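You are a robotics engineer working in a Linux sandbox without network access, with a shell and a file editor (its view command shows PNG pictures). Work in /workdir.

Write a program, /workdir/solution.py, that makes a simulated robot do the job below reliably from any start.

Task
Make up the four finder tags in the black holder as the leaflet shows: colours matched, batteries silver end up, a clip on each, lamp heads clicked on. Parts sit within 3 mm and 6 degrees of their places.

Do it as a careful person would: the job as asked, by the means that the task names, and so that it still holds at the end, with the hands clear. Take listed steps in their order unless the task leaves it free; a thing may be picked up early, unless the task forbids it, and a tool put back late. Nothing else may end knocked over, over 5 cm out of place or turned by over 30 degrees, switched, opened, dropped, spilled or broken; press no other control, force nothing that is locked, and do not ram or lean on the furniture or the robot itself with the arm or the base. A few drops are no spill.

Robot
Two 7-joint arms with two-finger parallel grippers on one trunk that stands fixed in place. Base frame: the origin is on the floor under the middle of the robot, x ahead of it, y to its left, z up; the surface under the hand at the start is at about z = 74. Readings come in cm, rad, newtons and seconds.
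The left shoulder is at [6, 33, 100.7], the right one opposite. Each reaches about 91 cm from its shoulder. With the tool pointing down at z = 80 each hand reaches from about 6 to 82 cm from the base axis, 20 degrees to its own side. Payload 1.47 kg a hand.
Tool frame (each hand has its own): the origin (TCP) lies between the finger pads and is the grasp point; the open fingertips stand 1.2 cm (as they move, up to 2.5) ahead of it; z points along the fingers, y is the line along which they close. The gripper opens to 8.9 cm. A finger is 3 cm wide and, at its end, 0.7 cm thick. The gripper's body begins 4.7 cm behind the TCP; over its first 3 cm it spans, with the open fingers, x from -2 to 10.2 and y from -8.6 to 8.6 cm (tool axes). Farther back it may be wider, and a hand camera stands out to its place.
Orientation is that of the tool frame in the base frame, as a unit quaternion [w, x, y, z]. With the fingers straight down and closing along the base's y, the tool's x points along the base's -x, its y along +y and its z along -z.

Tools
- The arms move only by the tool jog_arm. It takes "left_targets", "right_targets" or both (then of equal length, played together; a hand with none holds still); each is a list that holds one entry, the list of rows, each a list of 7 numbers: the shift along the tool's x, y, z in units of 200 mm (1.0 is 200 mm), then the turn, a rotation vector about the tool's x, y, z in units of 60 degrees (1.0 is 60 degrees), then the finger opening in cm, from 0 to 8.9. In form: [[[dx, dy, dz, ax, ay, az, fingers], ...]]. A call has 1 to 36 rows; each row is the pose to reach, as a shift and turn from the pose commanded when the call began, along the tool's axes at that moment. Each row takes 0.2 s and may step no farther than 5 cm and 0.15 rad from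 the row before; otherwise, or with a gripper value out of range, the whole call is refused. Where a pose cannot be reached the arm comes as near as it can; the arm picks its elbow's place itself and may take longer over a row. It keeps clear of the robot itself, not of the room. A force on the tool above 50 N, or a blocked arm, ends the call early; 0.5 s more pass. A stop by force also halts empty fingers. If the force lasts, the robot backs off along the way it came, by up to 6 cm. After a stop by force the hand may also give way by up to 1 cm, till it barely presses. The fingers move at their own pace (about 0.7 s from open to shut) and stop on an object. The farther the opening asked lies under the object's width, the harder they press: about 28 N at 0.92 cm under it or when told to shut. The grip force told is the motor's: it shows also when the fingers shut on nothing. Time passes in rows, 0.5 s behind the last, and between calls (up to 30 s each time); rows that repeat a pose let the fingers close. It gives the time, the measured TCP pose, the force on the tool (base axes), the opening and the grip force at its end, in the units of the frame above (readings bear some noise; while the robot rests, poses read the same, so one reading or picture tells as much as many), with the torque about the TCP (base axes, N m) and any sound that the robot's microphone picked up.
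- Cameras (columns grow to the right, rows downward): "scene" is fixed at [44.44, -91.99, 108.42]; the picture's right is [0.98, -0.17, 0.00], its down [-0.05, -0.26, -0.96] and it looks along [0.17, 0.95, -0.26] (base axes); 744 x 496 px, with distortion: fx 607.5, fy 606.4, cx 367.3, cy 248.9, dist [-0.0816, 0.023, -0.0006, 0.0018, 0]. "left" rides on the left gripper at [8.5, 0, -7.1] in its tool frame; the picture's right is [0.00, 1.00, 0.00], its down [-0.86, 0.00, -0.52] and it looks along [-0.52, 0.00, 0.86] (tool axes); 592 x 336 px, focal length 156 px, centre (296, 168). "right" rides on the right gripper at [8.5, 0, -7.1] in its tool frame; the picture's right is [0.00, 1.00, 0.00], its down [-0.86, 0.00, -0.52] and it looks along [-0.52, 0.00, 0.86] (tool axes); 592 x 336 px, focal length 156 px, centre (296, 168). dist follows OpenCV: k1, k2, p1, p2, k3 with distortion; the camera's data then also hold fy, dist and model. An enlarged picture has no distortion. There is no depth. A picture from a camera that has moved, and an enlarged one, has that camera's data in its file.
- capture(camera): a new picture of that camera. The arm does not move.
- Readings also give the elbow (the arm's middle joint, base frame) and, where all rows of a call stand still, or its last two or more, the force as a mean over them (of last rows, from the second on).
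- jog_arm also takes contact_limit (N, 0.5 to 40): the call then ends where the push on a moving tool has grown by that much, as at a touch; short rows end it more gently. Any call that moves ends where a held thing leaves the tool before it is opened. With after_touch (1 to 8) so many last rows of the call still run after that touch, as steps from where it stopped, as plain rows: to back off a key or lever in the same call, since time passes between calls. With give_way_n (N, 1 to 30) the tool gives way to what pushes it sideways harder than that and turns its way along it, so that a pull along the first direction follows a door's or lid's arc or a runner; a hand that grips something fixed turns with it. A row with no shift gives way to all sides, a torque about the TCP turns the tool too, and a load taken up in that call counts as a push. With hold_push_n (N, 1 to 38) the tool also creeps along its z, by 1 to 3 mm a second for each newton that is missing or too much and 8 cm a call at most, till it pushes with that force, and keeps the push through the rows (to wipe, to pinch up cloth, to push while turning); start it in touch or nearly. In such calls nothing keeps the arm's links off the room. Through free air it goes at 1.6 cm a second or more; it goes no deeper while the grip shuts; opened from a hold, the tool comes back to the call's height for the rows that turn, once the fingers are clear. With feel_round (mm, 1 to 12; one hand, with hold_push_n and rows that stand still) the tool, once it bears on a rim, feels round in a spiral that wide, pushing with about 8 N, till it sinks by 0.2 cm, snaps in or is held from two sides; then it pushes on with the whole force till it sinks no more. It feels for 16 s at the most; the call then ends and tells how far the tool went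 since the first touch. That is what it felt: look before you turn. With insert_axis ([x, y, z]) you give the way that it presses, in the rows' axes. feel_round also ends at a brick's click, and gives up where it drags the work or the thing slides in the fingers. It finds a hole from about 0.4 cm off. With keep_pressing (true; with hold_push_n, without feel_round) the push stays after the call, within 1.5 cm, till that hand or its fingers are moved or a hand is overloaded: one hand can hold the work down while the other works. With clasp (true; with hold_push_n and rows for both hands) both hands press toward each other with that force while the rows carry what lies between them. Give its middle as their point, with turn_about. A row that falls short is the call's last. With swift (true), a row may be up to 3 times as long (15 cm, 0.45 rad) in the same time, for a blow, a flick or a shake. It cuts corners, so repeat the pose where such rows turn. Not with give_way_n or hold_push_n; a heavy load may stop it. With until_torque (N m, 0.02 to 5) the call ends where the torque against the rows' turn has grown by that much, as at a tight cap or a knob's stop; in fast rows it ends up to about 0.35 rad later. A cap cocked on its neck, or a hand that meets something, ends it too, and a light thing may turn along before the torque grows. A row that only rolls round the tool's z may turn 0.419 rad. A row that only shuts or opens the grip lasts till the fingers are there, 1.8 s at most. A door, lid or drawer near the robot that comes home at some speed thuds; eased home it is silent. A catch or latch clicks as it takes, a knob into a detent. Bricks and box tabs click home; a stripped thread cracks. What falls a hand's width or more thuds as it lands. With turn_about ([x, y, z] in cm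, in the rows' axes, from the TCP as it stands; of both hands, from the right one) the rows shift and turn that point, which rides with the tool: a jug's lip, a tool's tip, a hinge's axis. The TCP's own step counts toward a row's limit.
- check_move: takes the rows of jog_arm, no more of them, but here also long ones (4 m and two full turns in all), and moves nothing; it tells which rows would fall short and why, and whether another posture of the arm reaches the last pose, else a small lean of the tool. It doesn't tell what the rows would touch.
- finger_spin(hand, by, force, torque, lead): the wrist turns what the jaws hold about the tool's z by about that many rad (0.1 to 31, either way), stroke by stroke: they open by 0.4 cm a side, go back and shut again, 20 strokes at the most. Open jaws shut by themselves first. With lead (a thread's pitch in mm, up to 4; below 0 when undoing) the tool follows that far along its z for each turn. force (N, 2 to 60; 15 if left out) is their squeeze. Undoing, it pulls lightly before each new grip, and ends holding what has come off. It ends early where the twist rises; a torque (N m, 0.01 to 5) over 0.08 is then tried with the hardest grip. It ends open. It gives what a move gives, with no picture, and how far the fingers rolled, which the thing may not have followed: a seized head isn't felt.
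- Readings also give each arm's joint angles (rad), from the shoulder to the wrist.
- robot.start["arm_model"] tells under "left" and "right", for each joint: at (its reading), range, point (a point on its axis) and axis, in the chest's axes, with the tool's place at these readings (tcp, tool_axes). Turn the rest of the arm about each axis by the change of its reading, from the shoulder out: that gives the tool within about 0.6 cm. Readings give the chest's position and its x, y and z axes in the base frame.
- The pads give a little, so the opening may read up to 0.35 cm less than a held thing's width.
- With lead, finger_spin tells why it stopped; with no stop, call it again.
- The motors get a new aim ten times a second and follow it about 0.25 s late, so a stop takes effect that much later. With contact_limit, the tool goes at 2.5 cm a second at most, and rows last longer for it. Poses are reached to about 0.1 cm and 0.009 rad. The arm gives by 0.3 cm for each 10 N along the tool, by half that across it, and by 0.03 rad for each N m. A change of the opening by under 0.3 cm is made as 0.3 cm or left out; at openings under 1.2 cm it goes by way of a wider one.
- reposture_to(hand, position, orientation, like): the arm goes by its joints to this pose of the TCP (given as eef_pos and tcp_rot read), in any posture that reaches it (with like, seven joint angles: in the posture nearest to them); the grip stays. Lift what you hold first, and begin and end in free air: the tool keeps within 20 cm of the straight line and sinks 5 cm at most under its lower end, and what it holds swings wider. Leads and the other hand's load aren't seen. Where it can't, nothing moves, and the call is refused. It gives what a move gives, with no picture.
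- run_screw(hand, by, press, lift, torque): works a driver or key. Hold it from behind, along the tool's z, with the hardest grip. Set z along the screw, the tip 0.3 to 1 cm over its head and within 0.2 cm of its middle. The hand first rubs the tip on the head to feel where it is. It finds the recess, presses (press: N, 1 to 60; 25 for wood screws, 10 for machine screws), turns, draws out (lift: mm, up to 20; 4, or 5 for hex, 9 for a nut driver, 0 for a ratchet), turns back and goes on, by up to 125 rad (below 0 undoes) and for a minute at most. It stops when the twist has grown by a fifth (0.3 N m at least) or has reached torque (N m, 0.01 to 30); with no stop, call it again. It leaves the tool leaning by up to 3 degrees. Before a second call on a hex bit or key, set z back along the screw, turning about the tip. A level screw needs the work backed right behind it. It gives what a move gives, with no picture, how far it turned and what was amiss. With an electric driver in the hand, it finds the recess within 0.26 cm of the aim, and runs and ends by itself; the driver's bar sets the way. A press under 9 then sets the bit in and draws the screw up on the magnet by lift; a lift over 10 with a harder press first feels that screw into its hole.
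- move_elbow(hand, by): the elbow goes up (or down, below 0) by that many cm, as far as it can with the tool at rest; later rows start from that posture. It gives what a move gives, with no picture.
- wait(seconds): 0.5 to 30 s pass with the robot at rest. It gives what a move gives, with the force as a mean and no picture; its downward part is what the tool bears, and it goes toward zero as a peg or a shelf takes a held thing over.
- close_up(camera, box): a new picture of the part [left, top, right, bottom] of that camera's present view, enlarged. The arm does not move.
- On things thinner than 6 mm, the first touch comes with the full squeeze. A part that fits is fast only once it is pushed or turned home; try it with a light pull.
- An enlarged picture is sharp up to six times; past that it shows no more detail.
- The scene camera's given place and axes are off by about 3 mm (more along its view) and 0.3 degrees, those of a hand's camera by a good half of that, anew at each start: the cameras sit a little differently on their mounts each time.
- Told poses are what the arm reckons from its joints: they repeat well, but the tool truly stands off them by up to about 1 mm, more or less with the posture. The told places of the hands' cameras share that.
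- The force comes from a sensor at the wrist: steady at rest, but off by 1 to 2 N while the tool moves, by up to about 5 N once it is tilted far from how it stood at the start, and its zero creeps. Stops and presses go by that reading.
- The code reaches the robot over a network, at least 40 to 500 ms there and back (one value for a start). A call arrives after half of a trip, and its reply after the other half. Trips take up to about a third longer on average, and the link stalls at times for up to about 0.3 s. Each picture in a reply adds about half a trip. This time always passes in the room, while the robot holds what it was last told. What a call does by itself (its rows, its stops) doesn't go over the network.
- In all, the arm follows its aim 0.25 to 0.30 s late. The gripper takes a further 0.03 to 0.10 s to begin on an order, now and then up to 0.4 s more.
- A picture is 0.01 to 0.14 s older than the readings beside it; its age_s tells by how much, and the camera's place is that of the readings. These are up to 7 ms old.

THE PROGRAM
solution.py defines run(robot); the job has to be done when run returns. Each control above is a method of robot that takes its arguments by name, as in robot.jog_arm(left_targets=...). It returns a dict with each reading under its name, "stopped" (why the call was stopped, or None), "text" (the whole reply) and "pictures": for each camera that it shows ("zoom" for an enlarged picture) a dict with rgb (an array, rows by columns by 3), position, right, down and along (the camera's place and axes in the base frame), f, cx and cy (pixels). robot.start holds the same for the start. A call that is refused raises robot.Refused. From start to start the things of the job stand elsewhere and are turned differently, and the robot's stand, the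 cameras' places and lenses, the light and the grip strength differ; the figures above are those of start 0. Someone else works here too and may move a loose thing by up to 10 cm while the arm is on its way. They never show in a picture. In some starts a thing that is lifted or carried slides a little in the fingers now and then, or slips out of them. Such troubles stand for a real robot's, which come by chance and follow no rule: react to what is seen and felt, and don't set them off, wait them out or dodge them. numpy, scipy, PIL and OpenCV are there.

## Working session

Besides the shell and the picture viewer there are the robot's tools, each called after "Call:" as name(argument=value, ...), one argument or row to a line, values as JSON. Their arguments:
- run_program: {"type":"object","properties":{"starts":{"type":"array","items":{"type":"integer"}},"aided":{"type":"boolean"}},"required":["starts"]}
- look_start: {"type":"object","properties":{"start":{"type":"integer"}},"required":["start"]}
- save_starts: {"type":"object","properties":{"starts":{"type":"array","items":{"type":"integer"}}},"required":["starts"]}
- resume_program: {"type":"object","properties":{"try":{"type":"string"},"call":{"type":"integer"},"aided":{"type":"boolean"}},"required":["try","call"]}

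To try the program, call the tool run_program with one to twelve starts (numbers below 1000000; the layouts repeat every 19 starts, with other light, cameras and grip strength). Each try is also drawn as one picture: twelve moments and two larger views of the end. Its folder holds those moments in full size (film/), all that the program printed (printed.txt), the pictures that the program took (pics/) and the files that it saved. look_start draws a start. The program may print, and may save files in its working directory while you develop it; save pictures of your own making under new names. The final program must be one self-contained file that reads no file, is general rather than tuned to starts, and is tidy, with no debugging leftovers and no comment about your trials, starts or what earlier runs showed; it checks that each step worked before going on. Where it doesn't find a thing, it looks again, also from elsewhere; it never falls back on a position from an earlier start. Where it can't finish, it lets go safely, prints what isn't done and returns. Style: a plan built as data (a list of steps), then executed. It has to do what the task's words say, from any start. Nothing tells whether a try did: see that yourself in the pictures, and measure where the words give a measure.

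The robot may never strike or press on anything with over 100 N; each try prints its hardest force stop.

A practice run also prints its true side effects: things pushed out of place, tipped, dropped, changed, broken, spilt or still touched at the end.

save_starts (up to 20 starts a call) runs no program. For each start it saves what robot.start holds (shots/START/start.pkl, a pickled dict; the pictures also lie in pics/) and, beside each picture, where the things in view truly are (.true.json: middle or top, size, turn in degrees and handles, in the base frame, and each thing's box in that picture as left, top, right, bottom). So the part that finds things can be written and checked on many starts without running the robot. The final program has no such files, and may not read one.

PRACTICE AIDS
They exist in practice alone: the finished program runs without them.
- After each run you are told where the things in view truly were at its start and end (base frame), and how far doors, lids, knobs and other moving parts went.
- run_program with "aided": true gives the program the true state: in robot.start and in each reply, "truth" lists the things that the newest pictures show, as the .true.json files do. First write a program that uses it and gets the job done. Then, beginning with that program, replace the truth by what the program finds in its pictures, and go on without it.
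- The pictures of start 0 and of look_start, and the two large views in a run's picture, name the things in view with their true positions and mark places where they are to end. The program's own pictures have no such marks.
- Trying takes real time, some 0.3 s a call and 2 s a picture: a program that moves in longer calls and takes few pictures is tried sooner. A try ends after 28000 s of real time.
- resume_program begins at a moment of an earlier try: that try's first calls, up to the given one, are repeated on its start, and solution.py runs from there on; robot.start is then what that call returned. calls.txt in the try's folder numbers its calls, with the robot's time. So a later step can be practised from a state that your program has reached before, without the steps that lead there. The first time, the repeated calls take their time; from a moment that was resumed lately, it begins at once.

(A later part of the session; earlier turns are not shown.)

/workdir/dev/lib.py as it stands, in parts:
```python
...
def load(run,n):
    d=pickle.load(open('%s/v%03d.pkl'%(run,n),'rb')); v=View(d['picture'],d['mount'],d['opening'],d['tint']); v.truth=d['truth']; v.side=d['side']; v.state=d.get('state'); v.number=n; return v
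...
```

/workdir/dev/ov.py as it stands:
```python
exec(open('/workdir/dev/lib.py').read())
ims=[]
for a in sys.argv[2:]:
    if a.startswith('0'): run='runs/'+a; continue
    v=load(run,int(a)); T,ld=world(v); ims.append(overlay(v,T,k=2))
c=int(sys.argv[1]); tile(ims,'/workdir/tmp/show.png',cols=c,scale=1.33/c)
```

Call:
run_program(
  starts=[54,73,37,38],
  aided=true,
)

```text
start 54: the program ran to its end; ended at 722 s after 479 calls; force stops 0; side effects: none; picture: runs/021_start54/film.png
truly, at the start (base frame, cm): tag barrel middle [38.5, 14.0, 77.2], turned 71.0 degrees; battery middle [46.1, 23.3, 76.7], turned -90.0 degrees; parcel clip middle [42.5, 19.4, 74.4], turned 3.0 degrees; tag barrel middle [54.3, 25.5, 77.2], turned 119.0 degrees; battery middle [46.1, 18.1, 76.7], turned -90.0 degrees; parcel clip middle [39.1, -16.7, 74.4], turned -60.0 degrees; tag barrel middle [49.1, 10.4, 77.2], turned -80.0 degrees; battery middle [46.1, 12.9, 76.7], turned -90.0 degrees; parcel clip middle [36.1, -7.8, 74.4], turned -61.0 degrees; tag barrel middle [49.6, 3.3, 77.2], turned -10.0 degrees; battery middle [46.1, 7.7, 76.7], turned -90.0 degrees; parcel clip middle [32.0, -23.5, 74.4], turned -83.0 degrees; lamp head middle [50.8, 18.3, 75.3], turned 29.0 degrees; lamp head middle [61.1, -22.2, 75.3], turned -60.0 degrees; lamp head middle [55.0, -18.4, 75.3], turned 103.0 degrees; lamp head middle [40.0, 3.7, 75.3], turned -100.0 degrees
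truly, at the end (base frame, cm): tag barrel middle [57.1, 10.3, 77.8], turned 72.0 degrees; parcel clip middle [56.9, -8.3, 78.7], turned -89.0 degrees; tag barrel middle [57.1, 4.1, 77.8], turned 120.0 degrees; parcel clip middle [56.9, 4.2, 78.7], turned -89.0 degrees; tag barrel middle [57.1, -2.0, 77.8], turned -80.0 degrees; parcel clip middle [56.9, 10.3, 78.7], turned -89.0 degrees; tag barrel middle [57.0, -8.3, 77.8], turned -11.0 degrees; parcel clip middle [56.9, -2.0, 78.7], turned -91.0 degrees; lamp head middle [57.1, 10.3, 82.5], turned 81.0 degrees; lamp head middle [57.1, 4.1, 82.5], turned 166.0 degrees; lamp head middle [57.1, -2.0, 82.5], turned -75.0 degrees; lamp head middle [57.0, -8.3, 82.6], turned -150.0 degrees; steel roller middle [50.7, -45.0, 76.4], turned 0.0 degrees; tag leaflet middle [73.6, 6.9, 87.3], turned -88.0 degrees; brake roller middle [56.5, -45.0, 76.4], turned 0.0 degrees; green plug middle [37.7, 38.6, 74.5], turned -180.0 degrees
All four tags are made up.

start 73: the program ran to its end; ended at 1144 s after 730 calls; force stops 0; side effects: none; picture: runs/021_start73/film.png
truly, at the start (base frame, cm): tag barrel middle [38.5, 14.0, 77.2], turned 71.0 degrees; battery middle [46.1, 23.3, 76.7], turned -90.0 degrees; parcel clip middle [42.5, 19.4, 74.4], turned 3.0 degrees; tag barrel middle [54.3, 25.5, 77.2], turned 119.0 degrees; battery middle [46.1, 18.1, 76.7], turned -90.0 degrees; parcel clip middle [39.1, -16.7, 74.4], turned -60.0 degrees; tag barrel middle [49.1, 10.4, 77.2], turned -80.0 degrees; battery middle [46.1, 12.9, 76.7], turned -90.0 degrees; parcel clip middle [36.1, -7.8, 74.4], turned -61.0 degrees; tag barrel middle [49.6, 3.3, 77.2], turned -10.0 degrees; battery middle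 [46.1, 7.7, 76.7], turned -90.0 degrees; parcel clip middle [32.0, -23.5, 74.4], turned -83.0 degrees; lamp head middle [50.8, 18.3, 75.3], turned 29.0 degrees; lamp head middle [61.1, -22.2, 75.3], turned -60.0 degrees; lamp head middle [55.0, -18.4, 75.3], turned 103.0 degrees; lamp head middle [40.0, 3.7, 75.3], turned -100.0 degrees
truly, at the end (base frame, cm): tag barrel middle [57.1, 10.3, 77.8], turned 73.0 degrees; parcel clip middle [57.0, -8.2, 78.7], turned -89.0 degrees; tag barrel middle [57.1, 4.2, 77.8], turned 121.0 degrees; parcel clip middle [56.9, 4.2, 78.7], turned -88.0 degrees; tag barrel middle [57.1, -2.0, 77.8], turned -78.0 degrees; parcel clip middle [57.0, 10.4, 78.7], turned -90.0 degrees; tag barrel middle [57.2, -8.3, 77.8], turned -8.0 degrees; parcel clip middle [57.0, -2.0, 78.7], turned -90.0 degrees; lamp head middle [57.1, 10.3, 82.5], turned -123.0 degrees; lamp head middle [57.1, 4.2, 82.5], turned 162.0 degrees; lamp head middle [57.1, -2.0, 82.5], turned -74.0 degrees; lamp head middle [57.2, -8.3, 82.5], turned -150.0 degrees; steel roller middle [50.7, -45.0, 76.4], turned 0.0 degrees; tag leaflet middle [73.6, 6.9, 87.3], turned -88.0 degrees; brake roller middle [56.5, -45.0, 76.4], turned 0.0 degrees; green plug middle [37.7, 38.6, 74.5], turned -180.0 degrees
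All four tags are made up.

start 37: the program ran to its end; ended at 800 s after 495 calls; force stops 0; side effects: none; picture: runs/021_start37/film.png
truly, at the start (base frame, cm): tag barrel middle [42.2, 0.0, 77.2], turned 102.0 degrees; battery middle [56.1, 8.3, 76.7], turned -90.0 degrees; parcel clip middle [45.5, -18.6, 74.4], turned -178.0 degrees; tag barrel middle [73.7, 11.3, 77.2], turned -77.0 degrees; battery middle [56.1, 3.1, 76.7], turned -90.0 degrees; parcel clip middle [51.0, 5.3, 75.2], turned -169.0 degrees; tag barrel middle [42.8, -25.1, 77.2], turned -8.0 degrees; battery middle [56.1, -2.1, 76.7], turned -90.0 degrees; parcel clip middle [62.6, -35.0, 74.4], turned -55.0 degrees; tag barrel middle [64.7, 3.3, 77.2], turned -165.0 degrees; battery middle [56.1, -7.3, 76.7], turned -90.0 degrees; parcel clip middle [58.5, -15.5, 74.4], turned 176.0 degrees; lamp head middle [45.6, -6.8, 75.3], turned 146.0 degrees; lamp head middle [52.1, -13.4, 75.3], turned 73.0 degrees; lamp head middle [48.3, -31.3, 75.3], turned -80.0 degrees; lamp head middle [44.4, -39.6, 75.3], turned 121.0 degrees
truly, at the end (base frame, cm): tag barrel middle [67.2, -4.7, 77.8], turned 102.0 degrees; parcel clip middle [67.0, -10.9, 78.7], turned -91.0 degrees; tag barrel middle [67.1, -10.9, 77.8], turned -83.0 degrees; parcel clip middle [67.0, -23.4, 78.7], turned -91.0 degrees; tag barrel middle [67.1, -17.1, 77.8], turned -9.0 degrees; parcel clip middle [67.0, -17.1, 78.7], turned -90.0 degrees; tag barrel middle [67.1, -23.3, 77.8], turned -167.0 degrees; parcel clip middle [67.1, -4.7, 78.7], turned -89.0 degrees; lamp head middle [67.2, -4.7, 82.5], turned 135.0 degrees; lamp head middle [67.1, -10.9, 82.5], turned -91.0 degrees;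 lamp head middle [67.1, -17.1, 82.5], turned -91.0 degrees; lamp head middle [67.1, -23.3, 82.5], turned -92.0 degrees; tag leaflet middle [82.6, -21.2, 87.3], turned -97.0 degrees; white plug middle [43.6, 33.0, 74.5], turned -180.0 degrees; yellow plug middle [51.8, 37.7, 74.6], turned -180.0 degrees
All four tags are made up.

start 38: the program ran to its end; ended at 889 s after 507 calls; force stops 0; side effects: none; picture: runs/021_start38/film.png
truly, at the start (base frame, cm): tag barrel middle [53.3, 4.1, 77.2], turned -170.0 degrees; battery middle [61.1, 8.3, 76.7], turned -90.0 degrees; parcel clip middle [52.0, -15.2, 74.4], turned 47.0 degrees; tag barrel middle [57.3, -14.7, 77.2], turned 84.0 degrees; battery middle [61.1, 3.1, 76.7], turned -90.0 degrees; parcel clip middle [54.7, -38.1, 74.4], turned -171.0 degrees; tag barrel middle [52.2, -21.5, 77.2], turned 20.0 degrees; battery middle [61.1, -2.1, 76.7], turned -90.0 degrees; parcel clip middle [73.7, -34.4, 74.4], turned -156.0 degrees; tag barrel middle [68.9, 4.2, 77.2], turned -70.0 degrees; battery middle [61.1, -7.3, 76.7], turned -90.0 degrees; parcel clip middle [47.8, -20.2, 74.4], turned -129.0 degrees; lamp head middle [50.4, -7.2, 75.3], turned 26.0 degrees; lamp head middle [63.7, -16.3, 75.3], turned -120.0 degrees; lamp head middle [52.8, -27.7, 75.3], turned 33.0 degrees; lamp head middle [64.5, -10.3, 75.3], turned -159.0 degrees
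truly, at the end (base frame, cm): tag barrel middle [72.1, -4.7, 77.8], turned -141.0 degrees; parcel clip middle [71.9, -4.7, 78.7], turned -89.0 degrees; tag barrel middle [72.1, -10.9, 77.8], turned 83.0 degrees; parcel clip middle [72.0, -23.4, 78.7], turned -90.0 degrees; tag barrel middle [72.1, -17.1, 77.8], turned 19.0 degrees; parcel clip middle [72.0, -11.0, 78.7], turned -91.0 degrees; tag barrel middle [72.1, -23.3, 77.8], turned -72.0 degrees; parcel clip middle [72.0, -17.2, 78.7], turned -90.0 degrees; lamp head middle [72.1, -4.7, 82.5], turned 135.0 degrees; lamp head middle [72.1, -10.9, 82.5], turned -120.0 degrees; lamp head middle [72.1, -17.1, 82.5], turned -91.0 degrees; lamp head middle [72.1, -23.3, 82.5], turned 161.0 degrees; white plug middle [48.6, 33.0, 74.5], turned 180.0 degrees; tag leaflet middle [94.6, -15.3, 87.3], turned -91.0 degrees; green plug middle [52.7, 23.6, 74.5], turned 180.0 degrees
All four tags are made up.
```

```bash
cd /workdir && for r in 021_start54 021_start73 021_start37 021_start38; do echo == $r; grep -a 'PUSH\|TROUBLE\|HOPELESS\|aside\|lost\|real seconds' runs/$r/log.txt | cut -c1-200; done
```

```text
== 021_start54
MOVE blue clip right aside 9.852 [42.44 17.71 77.46]z[0.014 -0.216 -0.976]x[-0.044 0.975 -0.216] lean 30.000 0.450 spin 0.000
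real seconds 867.076 cpu 114.600
== 021_start73
MOVE blue clip right aside 9.808 [42.55 17.74 77.48]z[0.013 -0.216 -0.976]x[-0.044 0.975 -0.216] lean 30.000 0.450 spin 0.000
real seconds 1327.577 cpu 124.044
== 021_start37
MOVE blue clip right aside 8.003 [50.67 6.774 77.03]z[0.090 -0.531 -0.842]x[-0.178 0.824 -0.538] lean 57.000 0.900 spin -55.000
real seconds 934.253 cpu 133.136
== 021_start38
MOVE yellow blue lamp head right aside 7.783 [64.42 -10.31 76.91]z[0.027 0.010 -1.000]x[0.355 -0.935 0.000] lean -0.000 0.900 spin 0.000
real seconds 966.106 cpu 111.033
```

View /workdir/runs/021_start73/film.png

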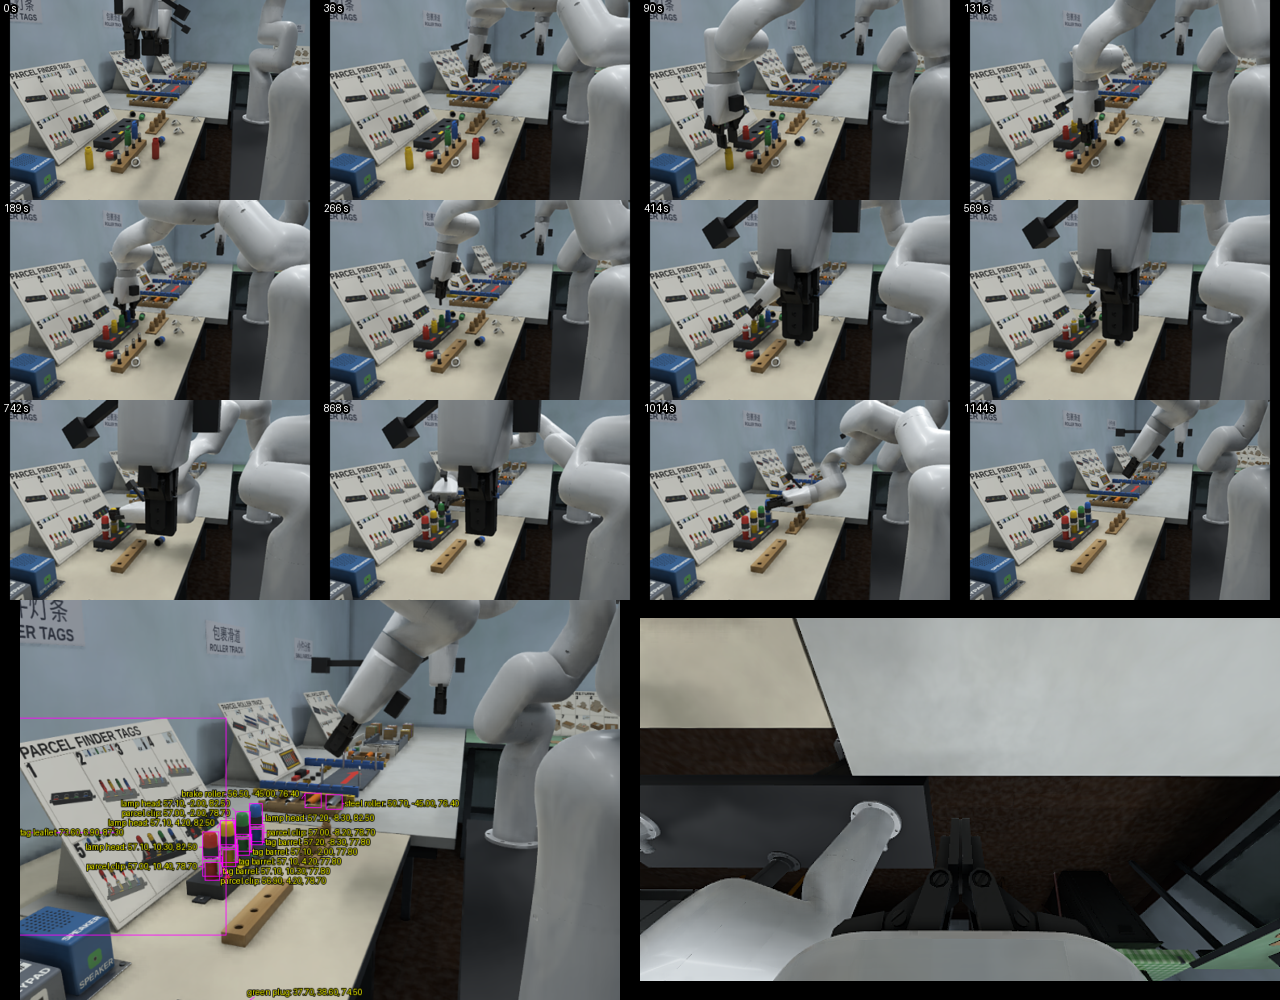

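```bash
cd /workdir && for r in 021_start54 021_start73 021_start37 021_start38; do echo == $r; awk '/^MOVE/{if(n)print name, n; name=$2" "$3" "$4" "$5" "$6" "$7; n=0} /start error/{n++} END{print name,n}' runs/$r/log.txt | awk '$NF>1'; done; grep -an 'MOVE' runs/021_start73/log.txt | cut -c1-180
```

```text
== 021_start54
blue blue lamp head left fit 3
== 021_start73
yellow clip right fit 2.925 [39.87 2
red red lamp head left fit 6
yellow yellow lamp head right fit 11
green green lamp head right fit 6
blue blue lamp head left fit 20
== 021_start37
blue blue barrel right fit 0.543 3
== 021_start38
green green lamp head right fit 2
blue blue lamp head right fit 3
49:MOVE red red barrel left fit 0.449 [38.45 14.05 79.31]z[-0.007 -0.002 -1.000]x[0.866 -0.500 -0.005] lean 0.000 0.900 spin 0.000
84:MOVE yellow yellow barrel left fit 0.449 [54.18 25.61 79.19]z[-0.004 0.004 -1.000]x[0.966 -0.259 -0.004] lean 0.000 0.900 spin 0.000
119:MOVE green green barrel left fit 0.460 [49.00 10.51 79.17]z[-0.009 -0.001 -1.000]x[1.000 -0.000 -0.009] lean 0.000 0.900 spin 0.000
154:MOVE blue blue barrel left fit 0.449 [49.50 3.416 79.28]z[0.000 0.002 -1.000]x[0.866 -0.500 -0.001] lean 0.000 0.900 spin 0.000
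190:MOVE red battery left fit 0.278 [45.76 13.25 79.73]z[0.125 -0.128 -0.984]x[0.696 -0.695 0.179] lean 10.000 0.900 spin 0.000
223:MOVE yellow battery left fit 0.269 [45.76 8.059 79.74]z[0.125 -0.130 -0.984]x[0.696 -0.695 0.180] lean 10.000 0.900 spin 0.000
257:MOVE green battery left fit 0.275 [45.66 18.21 79.73]z[0.167 -0.004 -0.986]x[0.986 0.001 0.167] lean 10.000 0.900 spin 0.000
293:MOVE blue battery left fit 0.284 [45.66 23.33 79.73]z[0.166 0.047 -0.985]x[0.952 0.254 0.172] lean 10.000 0.900 spin 0.000
333:MOVE red clip right fit 3.572 [36.84 -7.222 76.88]z[-0.011 -0.006 -1.000]x[0.879 0.477 -0.013] lean 42.000 0.900 spin 0.000
389:MOVE yellow clip right fit 2.925 [39.87 -16.27 76.99]z[-0.009 -0.002 -1.000]x[0.863 0.505 -0.009] lean 42.000 0.900 spin 0.000
442:MOVE green clip right fit 3.447 [32.84 -23.03 76.96]z[-0.005 -0.168 -0.986]x[0.998 -0.065 0.006] lean 42.000 0.900 spin 15.000
486:MOVE blue clip right aside 9.808 [42.55 17.74 77.48]z[0.013 -0.216 -0.976]x[-0.044 0.975 -0.216] lean 30.000 0.450 spin 0.000
513:MOVE blue clip right fit 3.336 [37.75 -12.33 76.96]z[-0.007 -0.005 -1.000]x[0.860 0.510 -0.009] lean 42.000 0.900 spin 0.000
562:MOVE red red lamp head left fit 4.941 [51.73 18.92 76.98]z[-0.325 -0.184 -0.928]x[0.807 0.458 -0.374] lean 70.000 0.900 spin 0.000
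669:MOVE yellow yellow lamp head right fit 4.587 [61.45 -22.75 77.14]z[-0.102 0.172 -0.980]x[0.498 -0.844 -0.200] lean 80.000 0.900 spin 0.000
818:MOVE green green lamp head right fit 4.104 [54.68 -17.19 77.01]z[0.086 -0.362 -0.928]x[-0.215 0.903 -0.372] lean 70.000 0.900 spin 0.000
915:MOVE blue blue lamp head left fit 4.327 [39.76 2.989 77.10]z[0.037 0.203 -0.978]x[-0.176 -0.963 -0.207] lean 80.000 0.900 spin 0.000
```

```bash
cd /workdir && sed -n '915,1130p' runs/021_start73/log.txt | grep -a 'load\|base\|start error\|short\|view' | cut -c1-220 | head -120; cat dev/pecks.py
```

```text
   view 180 f 156
   view 181 f 686
   view 182 f 546
   view 183 f 562
load blue lamp head 0.827 141.183 [0.112 0.006 -0.031] [0.026 0.075 0.255] true-est(tool) [0.076 -0.004 -0.105] tilt 92 vs 92.1
   view 184 f 484
load blue lamp head 0.755 136.862 [-0.006 0.000 -0.003] [0.005 -0.048 0.049] true-est(tool) [0.069 0.106 -0.023] tilt 0 vs 0.0
   view 185 f 622
base blue barrel 0.801 59.956 [-0.021 0.081 -0.004] [-0.456 -0.068]
   view 186 f 455
load blue lamp head 0.751 134.141 [-0.028 -0.002 0.023] [-0.005 -0.101 -0.051] true-est(tool) [0.146 0.098 -0.035] tilt 0 vs 0.3
base blue barrel 0.972 6.705 [-0.033 -0.020 -0.000] [-0.441 -0.112]
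  start error (0, 0) [-0.027 0.004 1.105] 0.167
  short [-0.021 -0.080 0.545]
   view 187 f 465
load blue lamp head 0.667 135.111 [-0.000 0.002 -0.000] [-0.000 0.005 -0.005] true-est(tool) [0.116 0.043 -0.065] tilt 0 vs 0.0
base blue barrel 0.997 5.796 [0.004 -0.011 0.000] [-0.462 -0.053]
  start error (0, 0) [0.017 -0.000 0.994] 0.252
  short [0.036 -0.103 0.574]
   view 188 f 458
load blue lamp head 0.687 134.480 [0.002 -0.003 -0.004] [0.001 -0.038 0.005] true-est(tool) [0.117 0.032 -0.043] tilt 0 vs 0.0
base blue barrel 0.962 6.791 [0.009 -0.021 -0.000] [-0.406 -0.187]
  start error (1, 0) [0.043 0.011 1.017] 0.218
  short [0.025 -0.014 0.587]
   view 189 f 458
load blue lamp head 0.703 134.448 [-0.005 0.001 0.004] [0.001 -0.012 0.006] true-est(tool) [0.136 0.115 -0.067] tilt 0 vs 0.0
base blue barrel 0.957 6.268 [0.007 -0.020 0.000] [-0.456 -0.071]
  start error (-1, 0) [-0.025 0.036 0.985] 0.426
  short [0.017 -0.046 0.554]
   view 190 f 465
load blue lamp head 0.707 135.176 [0.005 0.000 -0.005] [-0.002 0.038 -0.024] true-est(tool) [0.056 0.128 -0.066] tilt 1 vs 0.7
base blue barrel 0.997 5.887 [0.002 -0.005 0.000] [-0.496 0.042]
  start error (0, 1) [0.038 0.013 0.957] 0.438
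  short [0.005 -0.084 0.588]
   view 191 f 460
load blue lamp head 0.743 134.680 [-0.007 -0.000 0.007] [0.003 -0.003 0.035] true-est(tool) [0.075 0.082 -0.108] tilt 0 vs 0.1
base blue barrel 0.941 8.164 [-0.023 -0.039 0.000] [-0.395 -0.226]
  start error (0, -1) [-0.012 0.027 0.950] 0.212
  short [-0.003 -0.035 0.570]
   view 192 f 460
load blue lamp head 0.731 134.653 [0.003 -0.000 -0.002] [-0.002 -0.028 -0.023] true-est(tool) [0.127 0.079 -0.051] tilt 0 vs 0.4
base blue barrel 0.997 5.262 [0.036 0.013 0.000] [-0.491 0.026]
  start error (2, 0) [-0.012 0.044 0.963] 0.170
  short [-0.028 -0.039 0.573]
   view 193 f 450
load blue lamp head 0.707 133.729 [0.001 -0.002 -0.000] [0.000 0.027 0.003] true-est(tool) [0.097 0.103 -0.106] tilt 0 vs 0.4
base blue barrel 0.966 9.056 [-0.019 -0.053 -0.000] [-0.434 -0.129]
  start error (-2, 0) [-0.095 -0.067 0.996] 0.447
  short [-0.047 -0.117 0.546]
   view 194 f 474
load blue lamp head 0.686 135.936 [0.002 0.003 -0.003] [-0.004 0.004 -0.037] true-est(tool) [0.095 0.065 -0.068] tilt 1 vs 0.6
base blue barrel 0.997 6.561 [0.012 -0.031 0.000] [-0.490 0.016]
  start error (1, 1) [-0.034 -0.028 0.996] 0.643
  short [-0.019 -0.036 0.586]
   view 195 f 456
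load blue lamp head 0.751 134.256 [-0.003 -0.002 0.002] [-0.000 -0.023 -0.002] true-est(tool) [0.070 0.042 -0.020] tilt 0 vs 0.1
base blue barrel 0.991 8.006 [-0.021 -0.045 -0.000] [-0.458 -0.057]
  start error (-1, -1) [0.038 0.041 0.964] 0.322
  short [0.056 -0.047 0.564]
   view 196 f 467
load blue lamp head 0.697 135.319 [0.001 -0.000 -0.001] [0.003 0.034 0.026] true-est(tool) [0.091 0.086 -0.096] tilt 0 vs 0.3
base blue barrel 0.996 6.390 [0.014 -0.036 0.000] [-0.479 -0.010]
  start error (1, -1) [0.027 0.037 1.033] 0.184
  short [0.042 -0.008 0.563]
   view 197 f 454
load blue lamp head 0.720 134.095 [-0.002 -0.002 0.002] [0.002 -0.022 0.021] true-est(tool) [0.135 0.027 -0.093] tilt 0 vs 0.3
base blue barrel 0.996 5.647 [0.008 -0.022 0.000] [-0.494 0.027]
  start error (-1, 1) [-0.003 -0.062 1.013] 0.192
  short [0.022 -0.112 0.573]
   view 198 f 469
load blue lamp head 0.666 135.508 [0.002 0.003 -0.001] [-0.004 -0.013 -0.036] true-est(tool) [0.135 0.075 -0.073] tilt 0 vs 0.2
base blue barrel 0.999 6.440 [0.007 -0.019 0.000] [-0.461 -0.055]
  start error (3, 0) [0.036 -0.036 1.003] 0.357
  short [0.018 -0.084 0.593]
   view 199 f 444
load blue lamp head 0.730 133.102 [-0.004 -0.000 0.006] [-0.000 0.037 -0.004] true-est(tool) [0.139 0.099 -0.043] tilt 1 vs 0.4
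base blue barrel 0.985 8.253 [-0.025 -0.049 0.005] [0.052 0.046]
  start error (-3, 0) [0.006 0.015 0.941] 0.405
  short [0.042 -0.017 0.541]
   view 200 f 474
load blue lamp head 0.667 135.945 [0.002 0.001 -0.005] [-0.000 -0.048 -0.007] true-est(tool) [0.088 0.073 -0.001] tilt 1 vs 0.5
base blue barrel 0.997 6.557 [0.016 -0.043 0.000] [-0.474 -0.019]
  start error (2, 1) [-0.001 0.006 1.062] 0.338
  short [-0.028 -0.036 0.582]
   view 201 f 453
load blue lamp head 0.749 133.983 [0.002 -0.002 0.001] [0.002 0.064 0.022] true-est(tool) [0.072 0.124 -0.045] tilt 0 vs 0.0
base blue barrel 0.992 12.305 [0.012 -0.046 0.003] [-0.248 0.050]
  start error (-2, -1) [0.004 0.001 0.964] 0.262
  short [0.005 -0.011 0.534]
   view 202 f 471
load blue lamp head 0.706 135.709 [-0.002 0.002 -0.001] [-0.003 -0.074 -0.036] true-est(tool) [0.063 0.077 -0.075] tilt 0 vs 0.1
base blue barrel 0.994 6.435 [0.013 -0.035 0.000] [-0.428 -0.142]
  start error (2, -1) [0.013 0.022 1.021] 0.351
  short [-0.022 0.007 0.582]
   view 203 f 452
load blue lamp head 0.714 133.866 [0.002 -0.000 0.001] [0.002 0.049 0.020] true-est(tool) [0.076 0.075 -0.050] tilt 0 vs 0.2
base blue barrel 0.984 6.111 [0.018 -0.051 0.000] [-0.440 -0.113]
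  start error (-2, 1) [-0.080 -0.035 0.936] 0.247
  short [-0.039 -0.058 0.586]
   view 204 f 476
load blue lamp head 0.682 136.111 [0.004 -0.003 -0.005] [-0.000 -0.001 -0.006] true-est(tool) [0.061 0.113 -0.058] tilt 0 vs 0.2
base blue barrel 0.994 6.570 [0.009 -0.025 -0.000] [-0.418 -0.175]
  start error (0, 2) [0.011 0.032 0.979] 0.089
import sys,re
run,a,b=sys.argv[1],int(sys.argv[2]),int(sys.argv[3]); v=-1
for l in open('runs/%s/log.txt'%run):
    if l.startswith('   view'): v=int(l.split()[1]); continue
    if a<=v<=b:
        if l.startswith(('load','base','  start error','  short','MOVE','track','verify')): print(v,re.sub(r'(\.\d\d)\d',r'\1',l.rstrip())[:150])
        elif 'contact_limit' in l and len(sys.argv)>4: print('      ',re.search(r'F \[.*?\]',l)[0])
```

```bash
cd /workdir && python dev/pecks.py 021_start73 186 206 F | grep -v 'load\|base' | paste - - - | cut -c1-220; echo; python dev/pecks.py 021_start73 128 178 F | grep -v 'load\|base' | cut -c1-120 | head -90; python dev/ov.py 2 021_start73 184 185 186 205
```

```text
186   start error (0, 0) [-0.02 0.00 1.10] 0.16	       F [0.3, 0.6, 0.4]	186   short [-0.02 -0.08 0.54]
187   start error (0, 0) [0.01 -0.00 0.99] 0.25	       F [0.5, 0.5, 0.5]	187   short [0.03 -0.10 0.57]
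188   start error (1, 0) [0.04 0.01 1.01] 0.21	       F [0.5, 0.9, 0.3]	188   short [0.02 -0.01 0.58]
189   start error (-1, 0) [-0.02 0.03 0.98] 0.42	       F [0.9, 0.4, 0.0]	189   short [0.01 -0.04 0.55]
190   start error (0, 1) [0.03 0.01 0.95] 0.43	       F [0.6, 0.9, 0.3]	190   short [0.00 -0.08 0.58]
191   start error (0, -1) [-0.01 0.02 0.95] 0.21	       F [0.5, 0.6, 0.7]	191   short [-0.00 -0.03 0.57]
192   start error (2, 0) [-0.01 0.04 0.96] 0.17	       F [0.5, 0.8, 0.6]	192   short [-0.02 -0.03 0.57]
193   start error (-2, 0) [-0.09 -0.06 0.99] 0.44	       F [0.5, 0.6, 0.6]	193   short [-0.04 -0.11 0.54]
194   start error (1, 1) [-0.03 -0.02 0.99] 0.64	       F [0.5, 0.7, 0.3]	194   short [-0.01 -0.03 0.58]
195   start error (-1, -1) [0.03 0.04 0.96] 0.32	       F [0.5, 0.6, 0.6]	195   short [0.05 -0.04 0.56]
196   start error (1, -1) [0.02 0.03 1.03] 0.18	       F [0.5, 0.7, 0.5]	196   short [0.04 -0.00 0.56]
197   start error (-1, 1) [-0.00 -0.06 1.01] 0.19	       F [0.7, 0.8, 0.4]	197   short [0.02 -0.11 0.57]
198   start error (3, 0) [0.03 -0.03 1.00] 0.35	       F [0.5, 0.8, 0.0]	198   short [0.01 -0.08 0.59]
199   start error (-3, 0) [0.00 0.01 0.94] 0.40	       F [0.4, 0.8, 0.2]	199   short [0.04 -0.01 0.54]
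200   start error (2, 1) [-0.00 0.00 1.06] 0.33	       F [0.7, 0.9, 0.4]	200   short [-0.02 -0.03 0.58]
201   start error (-2, -1) [0.00 0.00 0.96] 0.26	       F [0.5, 0.8, 0.3]	201   short [0.00 -0.01 0.53]
202   start error (2, -1) [0.01 0.02 1.02] 0.35	       F [0.5, 0.8, 0.3]	202   short [-0.02 0.00 0.58]
203   start error (-2, 1) [-0.08 -0.03 0.93] 0.24	       F [0.6, 0.7, 0.3]	203   short [-0.03 -0.05 0.58]
204   start error (0, 2) [0.01 0.03 0.97] 0.08	       F [0.7, 1.0, 0.2]	204   short [-0.02 -0.05 0.57]
205   start error (0, -2) [-0.00 0.04 0.99] 0.46	       F [0.8, 1.2, 0.2]	205   short [0.01 -0.01 0.00]
206 verify blue lamp head 0.72 [0.05 -0.07 -0.05]	       F [0.7, 0.9, 0.1]	

128 verify clip 0.87 [0.00 0.10 -0.05] 0.57
129 verify battery 0.63 [0.05 0.05 -0.05]
129 verify clip 0.81 [-0.01 0.08 -0.03] -0.63
130 verify battery 0.65 [0.00 0.07 -0.05]
130 verify clip 0.81 [-0.04 0.07 -0.02] 1.01
131 verify battery 0.61 [-0.00 0.03 0.02]
131 verify clip 0.82 [-0.02 0.11 -0.04] -0.09
132 verify battery 0.62 [0.05 -0.00 -0.03]
132 verify clip 0.86 [0.01 0.08 -0.05] 0.73
132 MOVE red red lamp head left fit 4.94 [51.73 18.92 76.98]z[-0.32 -0.18 -0.92]x[0.80 0.45 -0.37] lean 70.00 0.90 spin 
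134 track red lamp head 0.81 143.21 [0.04 -0.08 0.07] 0.51
       F [0.1, 0.8, -0.2]
135 track red lamp head 0.92 125.56 [0.00 0.04 0.02] 0.27
       F [0.1, 0.6, -0.4]
139   start error (0, 0) [0.03 0.02 1.10] 0.11
       F [0.0, 0.6, 0.7]
139   short [0.03 -0.07 0.56]
140   start error (0, 0) [-0.01 -0.00 0.95] 0.44
       F [0.1, 0.4, 0.5]
140   short [0.02 -0.00 0.57]
141   start error (1, 0) [0.09 0.01 1.02] 0.50
       F [-0.1, 0.8, 0.1]
141   short [0.05 -0.02 0.55]
142   start error (-1, 0) [0.04 0.02 0.96] 0.35
       F [0.4, 0.7, 0.6]
142   short [0.00 0.00 0.54]
143   start error (0, 1) [-0.05 -0.02 0.98] 0.29
       F [0.0, 0.4, 0.7]
143   short [-0.04 -0.08 0.55]
144   start error (0, -1) [0.03 -0.03 0.98] 0.48
       F [-0.1, 0.6, 0.6]
144   short [0.01 -0.09 0.00]
145 verify red lamp head 0.60 [0.04 -0.01 -0.01]
       F [0.2, 0.6, 0.2]
146 verify red lamp head 0.63 [-0.04 -0.02 -0.15]
146 MOVE yellow yellow lamp head right fit 4.58 [61.45 -22.75 77.14]z[-0.10 0.17 -0.98]x[0.49 -0.84 -0.20] lean 80.00 0.
148 track yellow lamp head 0.90 145.80 [0.01 -0.09 0.10] 0.85
       F [-0.1, -0.6, -0.2]
149 track yellow lamp head 0.91 139.43 [0.00 -0.02 0.02] 0.33
       F [-0.2, 1.5, 2.3]
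153   start error (0, 0) [0.02 0.01 1.05] 0.14
       F [-0.6, 1.4, 3.4]
153   short [0.04 0.04 0.63]
154   start error (0, 0) [-0.02 -0.00 1.03] 0.35
       F [-0.4, 1.3, 3.3]
154   short [0.09 0.07 0.64]
155   start error (1, 0) [-0.02 -0.03 1.00] 0.21
       F [-0.6, 1.5, 3.4]
155   short [0.05 0.05 0.63]
156   start error (-1, 0) [0.02 0.01 1.09] 0.58
       F [-0.7, 1.5, 3.7]
156   short [0.07 0.04 0.64]
157   start error (0, 1) [0.01 0.04 0.96] 0.24
       F [-0.4, 1.4, 3.2]
157   short [0.02 0.00 0.65]
158   start error (0, -1) [0.01 -0.01 0.99] 0.43
       F [-0.7, 1.6, 3.6]
158   short [0.02 0.02 0.63]
159   start error (2, 0) [0.00 0.05 0.98] 0.47
       F [-0.6, 1.4, 3.5]
159   short [0.02 0.07 0.62]
160   start error (-2, 0) [0.00 0.04 1.07] 0.41
       F [-0.4, 1.5, 3.4]
160   short [0.06 0.04 0.66]
161   start error (1, 1) [0.01 -0.03 0.96] 0.24
       F [-0.5, 1.4, 3.3]
161   short [0.09 -0.03 0.66]
162   start error (-1, -1) [0.02 0.01 1.00] 0.21
       F [-0.5, 1.4, 3.6]
162   short [0.06 0.01 0.65]
163   start error (1, -1) [-0.02 0.00 1.01] 0.43
       F [-0.4, 1.5, 3.4]
163   short [-0.00 0.00 0.08]
164 verify yellow lamp head 0.63 [0.04 0.03 0.06]
       F [0.0, -0.3, 0.8]
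165 verify yellow lamp head 0.61 [-0.00 -0.09 -0.01]
165 MOVE green green lamp head right fit 4.10 [54.68 -17.19 77.01]z[0.08 -0.36 -0.92]x[-0.21 0.90 -0.37] lean 70.00 0.90
167 track green lamp head 0.92 143.79 [0.09 -0.11 0.11] 0.19
       F [0.1, 0.1, 0.6]
168 track green lamp head 0.89 126.98 [-0.01 -0.02 0.03] 0.09
       F [-0.8, 0.5, -0.8]
172   start error (0, 0) [-0.04 0.03 1.10] 0.48
       F [-1.2, 0.6, 0.3]
172   short [-0.04 -0.03 0.54]
173   start error (0, 0) [0.04 -0.00 1.06] 0.23
       F [-1.0, 0.6, 0.2]
173   short [0.04 -0.02 0.58]
174   start error (1, 0) [-0.05 -0.02 1.04] 0.24
       F [-1.3, 0.4, 0.0]
174   short [0.02 0.02 0.57]
```

View /workdir/tmp/show.png

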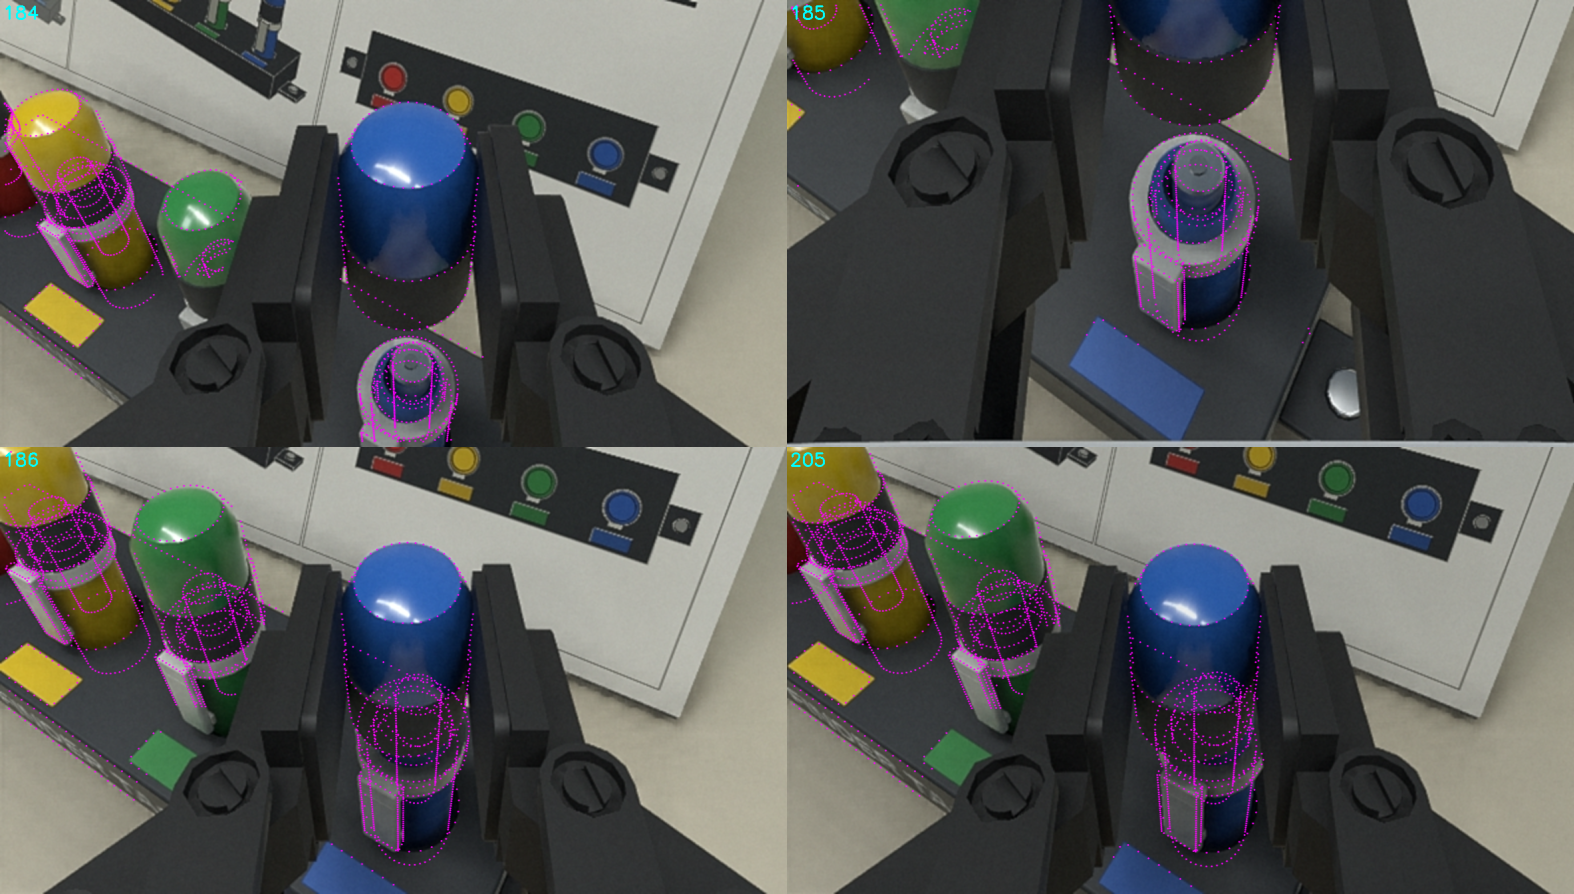

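```bash
cd /workdir; cat dev/t11.py; cat dev/ov.py
```

```text
exec(open('/workdir/dev/lib.py').read())
def offline(run,n):
    global RESUME; RESUME=run
    class R: start=pickle.load(open('/workdir/runs/%s/start.pkl'%run,'rb')); now=start; Refused=Exception
    return restore(R,n)
exec(open('/workdir/dev/lib.py').read())
ims=[]
for a in sys.argv[2:]:
    if a.startswith('0'): run='runs/'+a; continue
    v=load(run,int(a)); T,ld=world(v); ims.append(overlay(v,T,k=2))
c=int(sys.argv[1]); tile(ims,'/workdir/tmp/show.png',cols=c,scale=1.33/c)
```

```bash
cd /workdir && cat > tmp/q1.py <<'E'
import pickle,numpy as np
run='runs/021_start73'
for v in list(range(137,146))+list(range(151,164))+list(range(184,207)):
    d=pickle.load(open('%s/v%03d.pkl'%(run,v),'rb')); st=d['state']
    if not st['load']: continue
    i=st['load'][0]; col=i-4
    bar=st['at'][3+col]
    tb=[t for t in d['truth'] if t['name']=='tag barrel' and np.linalg.norm(np.array(t['centre'][:2])-bar[:2,3])<1]
    th=[t for t in d['truth'] if t['name']=='lamp head' and np.linalg.norm(np.array(t['centre'][:2])-bar[:2,3])<1]
    print(v,d['side'],np.round(bar[:3,3]+3.2*bar[:3,2],2),np.round(np.degrees(bar[:2,2]),1),[(t['centre'],t['tilt']) for t in tb],[(t['centre'],t['tilt']) for t in th])
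E
python tmp/q1.py; grep -a calibrate runs/021_start*/log.txt
```

```text
137 left [57.1  10.4  77.88] [ 0.  -0.4] [([57.1, 10.4, 77.8], 0)] []
138 left [57.1  10.4  77.88] [ 0.  -0.4] [([57.1, 10.4, 77.8], 0)] []
139 left [57.08 10.48 77.89] [-0.1 -0.2] [([57.1, 10.4, 77.8], 0)] [([57.0, 10.5, 83.7], 0)]
140 left [57.08 10.48 77.89] [-0.1 -0.2] [([57.1, 10.4, 77.8], 0)] [([57.0, 10.4, 83.6], 0)]
141 left [57.08 10.48 77.89] [-0.1 -0.2] [([57.1, 10.4, 77.8], 0)] [([57.0, 10.5, 83.6], 0)]
142 left [57.08 10.48 77.89] [-0.1 -0.2] [([57.1, 10.4, 77.8], 0)] [([57.1, 10.7, 83.6], 0)]
143 left [57.08 10.48 77.89] [-0.1 -0.2] [([57.1, 10.4, 77.8], 0)] [([56.9, 10.3, 83.6], 0)]
144 left [57.08 10.48 77.89] [-0.1 -0.2] [([57.1, 10.4, 77.8], 0)] [([56.9, 10.4, 83.6], 0)]
151 right [57.09  4.18 77.89] [-0.2 -0.3] [([57.1, 4.2, 77.8], 0)] [([57.0, 4.2, 88.0], 1)]
152 right [57.09  4.18 77.89] [-0.2 -0.3] [([57.1, 4.2, 77.8], 0)] [([57.0, 4.2, 88.0], 1)]
153 right [57.09  4.26 77.88] [ 0.3 -0.3] [([57.1, 4.2, 77.8], 0)] [([57.1, 4.3, 83.5], 1)]
154 right [57.09  4.26 77.88] [ 0.3 -0.3] [([57.1, 4.2, 77.8], 0)] [([57.2, 4.4, 83.5], 0)]
155 right [57.09  4.26 77.88] [ 0.3 -0.3] [([57.1, 4.2, 77.8], 0)] [([57.1, 4.4, 83.5], 1)]
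156 right [57.09  4.26 77.88] [ 0.3 -0.3] [([57.1, 4.2, 77.8], 0)] [([57.2, 4.4, 83.5], 1)]
157 right [57.09  4.26 77.88] [ 0.3 -0.3] [([57.1, 4.2, 77.8], 0)] [([57.1, 4.4, 83.5], 1)]
158 right [57.09  4.26 77.88] [ 0.3 -0.3] [([57.1, 4.2, 77.8], 0)] [([57.1, 4.4, 83.5], 1)]
159 right [57.09  4.26 77.88] [ 0.3 -0.3] [([57.1, 4.2, 77.8], 0)] [([57.1, 4.3, 83.5], 1)]
160 right [57.09  4.26 77.88] [ 0.3 -0.3] [([57.1, 4.2, 77.8], 0)] [([57.3, 4.4, 83.5], 1)]
161 right [57.09  4.26 77.88] [ 0.3 -0.3] [([57.1, 4.2, 77.8], 0)] [([56.9, 4.4, 83.5], 1)]
162 right [57.09  4.26 77.88] [ 0.3 -0.3] [([57.1, 4.2, 77.8], 0)] [([57.3, 4.4, 83.5], 1)]
163 right [57.09  4.26 77.88] [ 0.3 -0.3] [([57.1, 4.2, 77.8], 0)] [([57.0, 4.3, 83.5], 1)]
184 left [57.13 -8.23 77.89] [-0.  -0.1] [([57.2, -8.2, 77.8], 0)] [([57.2, -8.2, 88.1], 0)]
185 left [57.13 -8.23 77.89] [-0.  -0.1] [([57.2, -8.2, 77.8], 0)] [([57.2, -8.2, 88.1], 0)]
186 left [57.11 -8.15 77.88] [-0.5 -0.1] [([57.2, -8.2, 77.8], 0)] [([57.1, -8.1, 83.7], 0)]
187 left [57.11 -8.15 77.88] [-0.5 -0.1] [([57.2, -8.2, 77.8], 0)] [([56.9, -8.1, 83.6], 0)]
188 left [57.11 -8.15 77.88] [-0.5 -0.1] [([57.2, -8.2, 77.8], 0)] [([57.0, -8.0, 83.6], 0)]
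189 left [57.11 -8.15 77.88] [-0.5 -0.1] [([57.2, -8.2, 77.8], 0)] [([57.1, -8.1, 83.6], 0)]
190 left [57.11 -8.15 77.88] [-0.5 -0.1] [([57.1, -8.2, 77.8], 0)] [([56.9, -8.2, 83.5], 1)]
191 left [57.11 -8.15 77.88] [-0.5 -0.1] [([57.2, -8.2, 77.8], 0)] [([56.9, -8.0, 83.5], 0)]
192 left [57.11 -8.15 77.88] [-0.5 -0.1] [([57.2, -8.2, 77.8], 0)] [([57.0, -8.1, 83.6], 0)]
193 left [57.11 -8.15 77.88] [-0.5 -0.1] [([57.2, -8.2, 77.8], 0)] [([57.1, -8.0, 83.6], 0)]
194 left [57.11 -8.15 77.88] [-0.5 -0.1] [([57.2, -8.2, 77.8], 0)] [([56.8, -8.3, 83.6], 1)]
195 left [57.11 -8.15 77.88] [-0.5 -0.1] [([57.2, -8.2, 77.8], 0)] [([57.0, -7.9, 83.5], 0)]
196 left [57.11 -8.15 77.88] [-0.5 -0.1] [([57.1, -8.3, 77.8], 0)] [([56.9, -8.3, 83.6], 0)]
197 left [57.11 -8.15 77.88] [-0.5 -0.1] [([57.2, -8.2, 77.8], 0)] [([57.1, -8.1, 83.6], 0)]
198 left [57.11 -8.15 77.88] [-0.5 -0.1] [([57.2, -8.2, 77.8], 0)] [([56.8, -8.1, 83.6], 0)]
199 left [57.11 -8.15 77.88] [-0.5 -0.1] [([57.2, -8.3, 77.8], 0)] [([57.3, -8.0, 83.6], 1)]
200 left [57.11 -8.15 77.88] [-0.5 -0.1] [([57.2, -8.3, 77.8], 0)] [([56.8, -8.2, 83.6], 1)]
201 left [57.11 -8.15 77.88] [-0.5 -0.1] [([57.2, -8.3, 77.8], 0)] [([57.1, -7.9, 83.5], 0)]
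202 left [57.11 -8.15 77.88] [-0.5 -0.1] [([57.2, -8.3, 77.8], 0)] [([56.8, -8.3, 83.6], 0)]
203 left [57.11 -8.15 77.88] [-0.5 -0.1] [([57.2, -8.3, 77.8], 0)] [([57.2, -8.1, 83.5], 0)]
204 left [57.11 -8.15 77.88] [-0.5 -0.1] [([57.2, -8.3, 77.8], 0)] [([56.7, -8.2, 83.5], 0)]
205 left [57.11 -8.15 77.88] [-0.5 -0.1] [([57.2, -8.3, 77.8], 0)] [([56.9, -7.9, 83.6], 0)]
runs/021_start37/log.txt:calibrate left [0.076 -0.162 0.009] [0.002 0.001 -0.003] 0.829
runs/021_start37/log.txt:calibrate right [0.057 0.080 0.199] [0.001 0.001 -0.002] 0.862
runs/021_start38/log.txt:calibrate left [0.002 0.092 0.073] [-0.001 0.001 -0.000] 0.770
runs/021_start38/log.txt:calibrate right [0.182 0.080 0.116] [0.002 0.001 0.001] 0.802
runs/021_start54/log.txt:calibrate left [0.054 0.041 0.353] [0.001 0.002 -0.001] 0.688
runs/021_start54/log.txt:calibrate right [0.105 0.181 -0.005] [-0.000 0.001 -0.000] 0.712
runs/021_start73/log.txt:calibrate left [0.153 -0.075 -0.217] [0.001 0.001 -0.001] 0.884
runs/021_start73/log.txt:calibrate right [-0.113 0.035 -0.029] [-0.003 0.000 -0.002] 0.879
```

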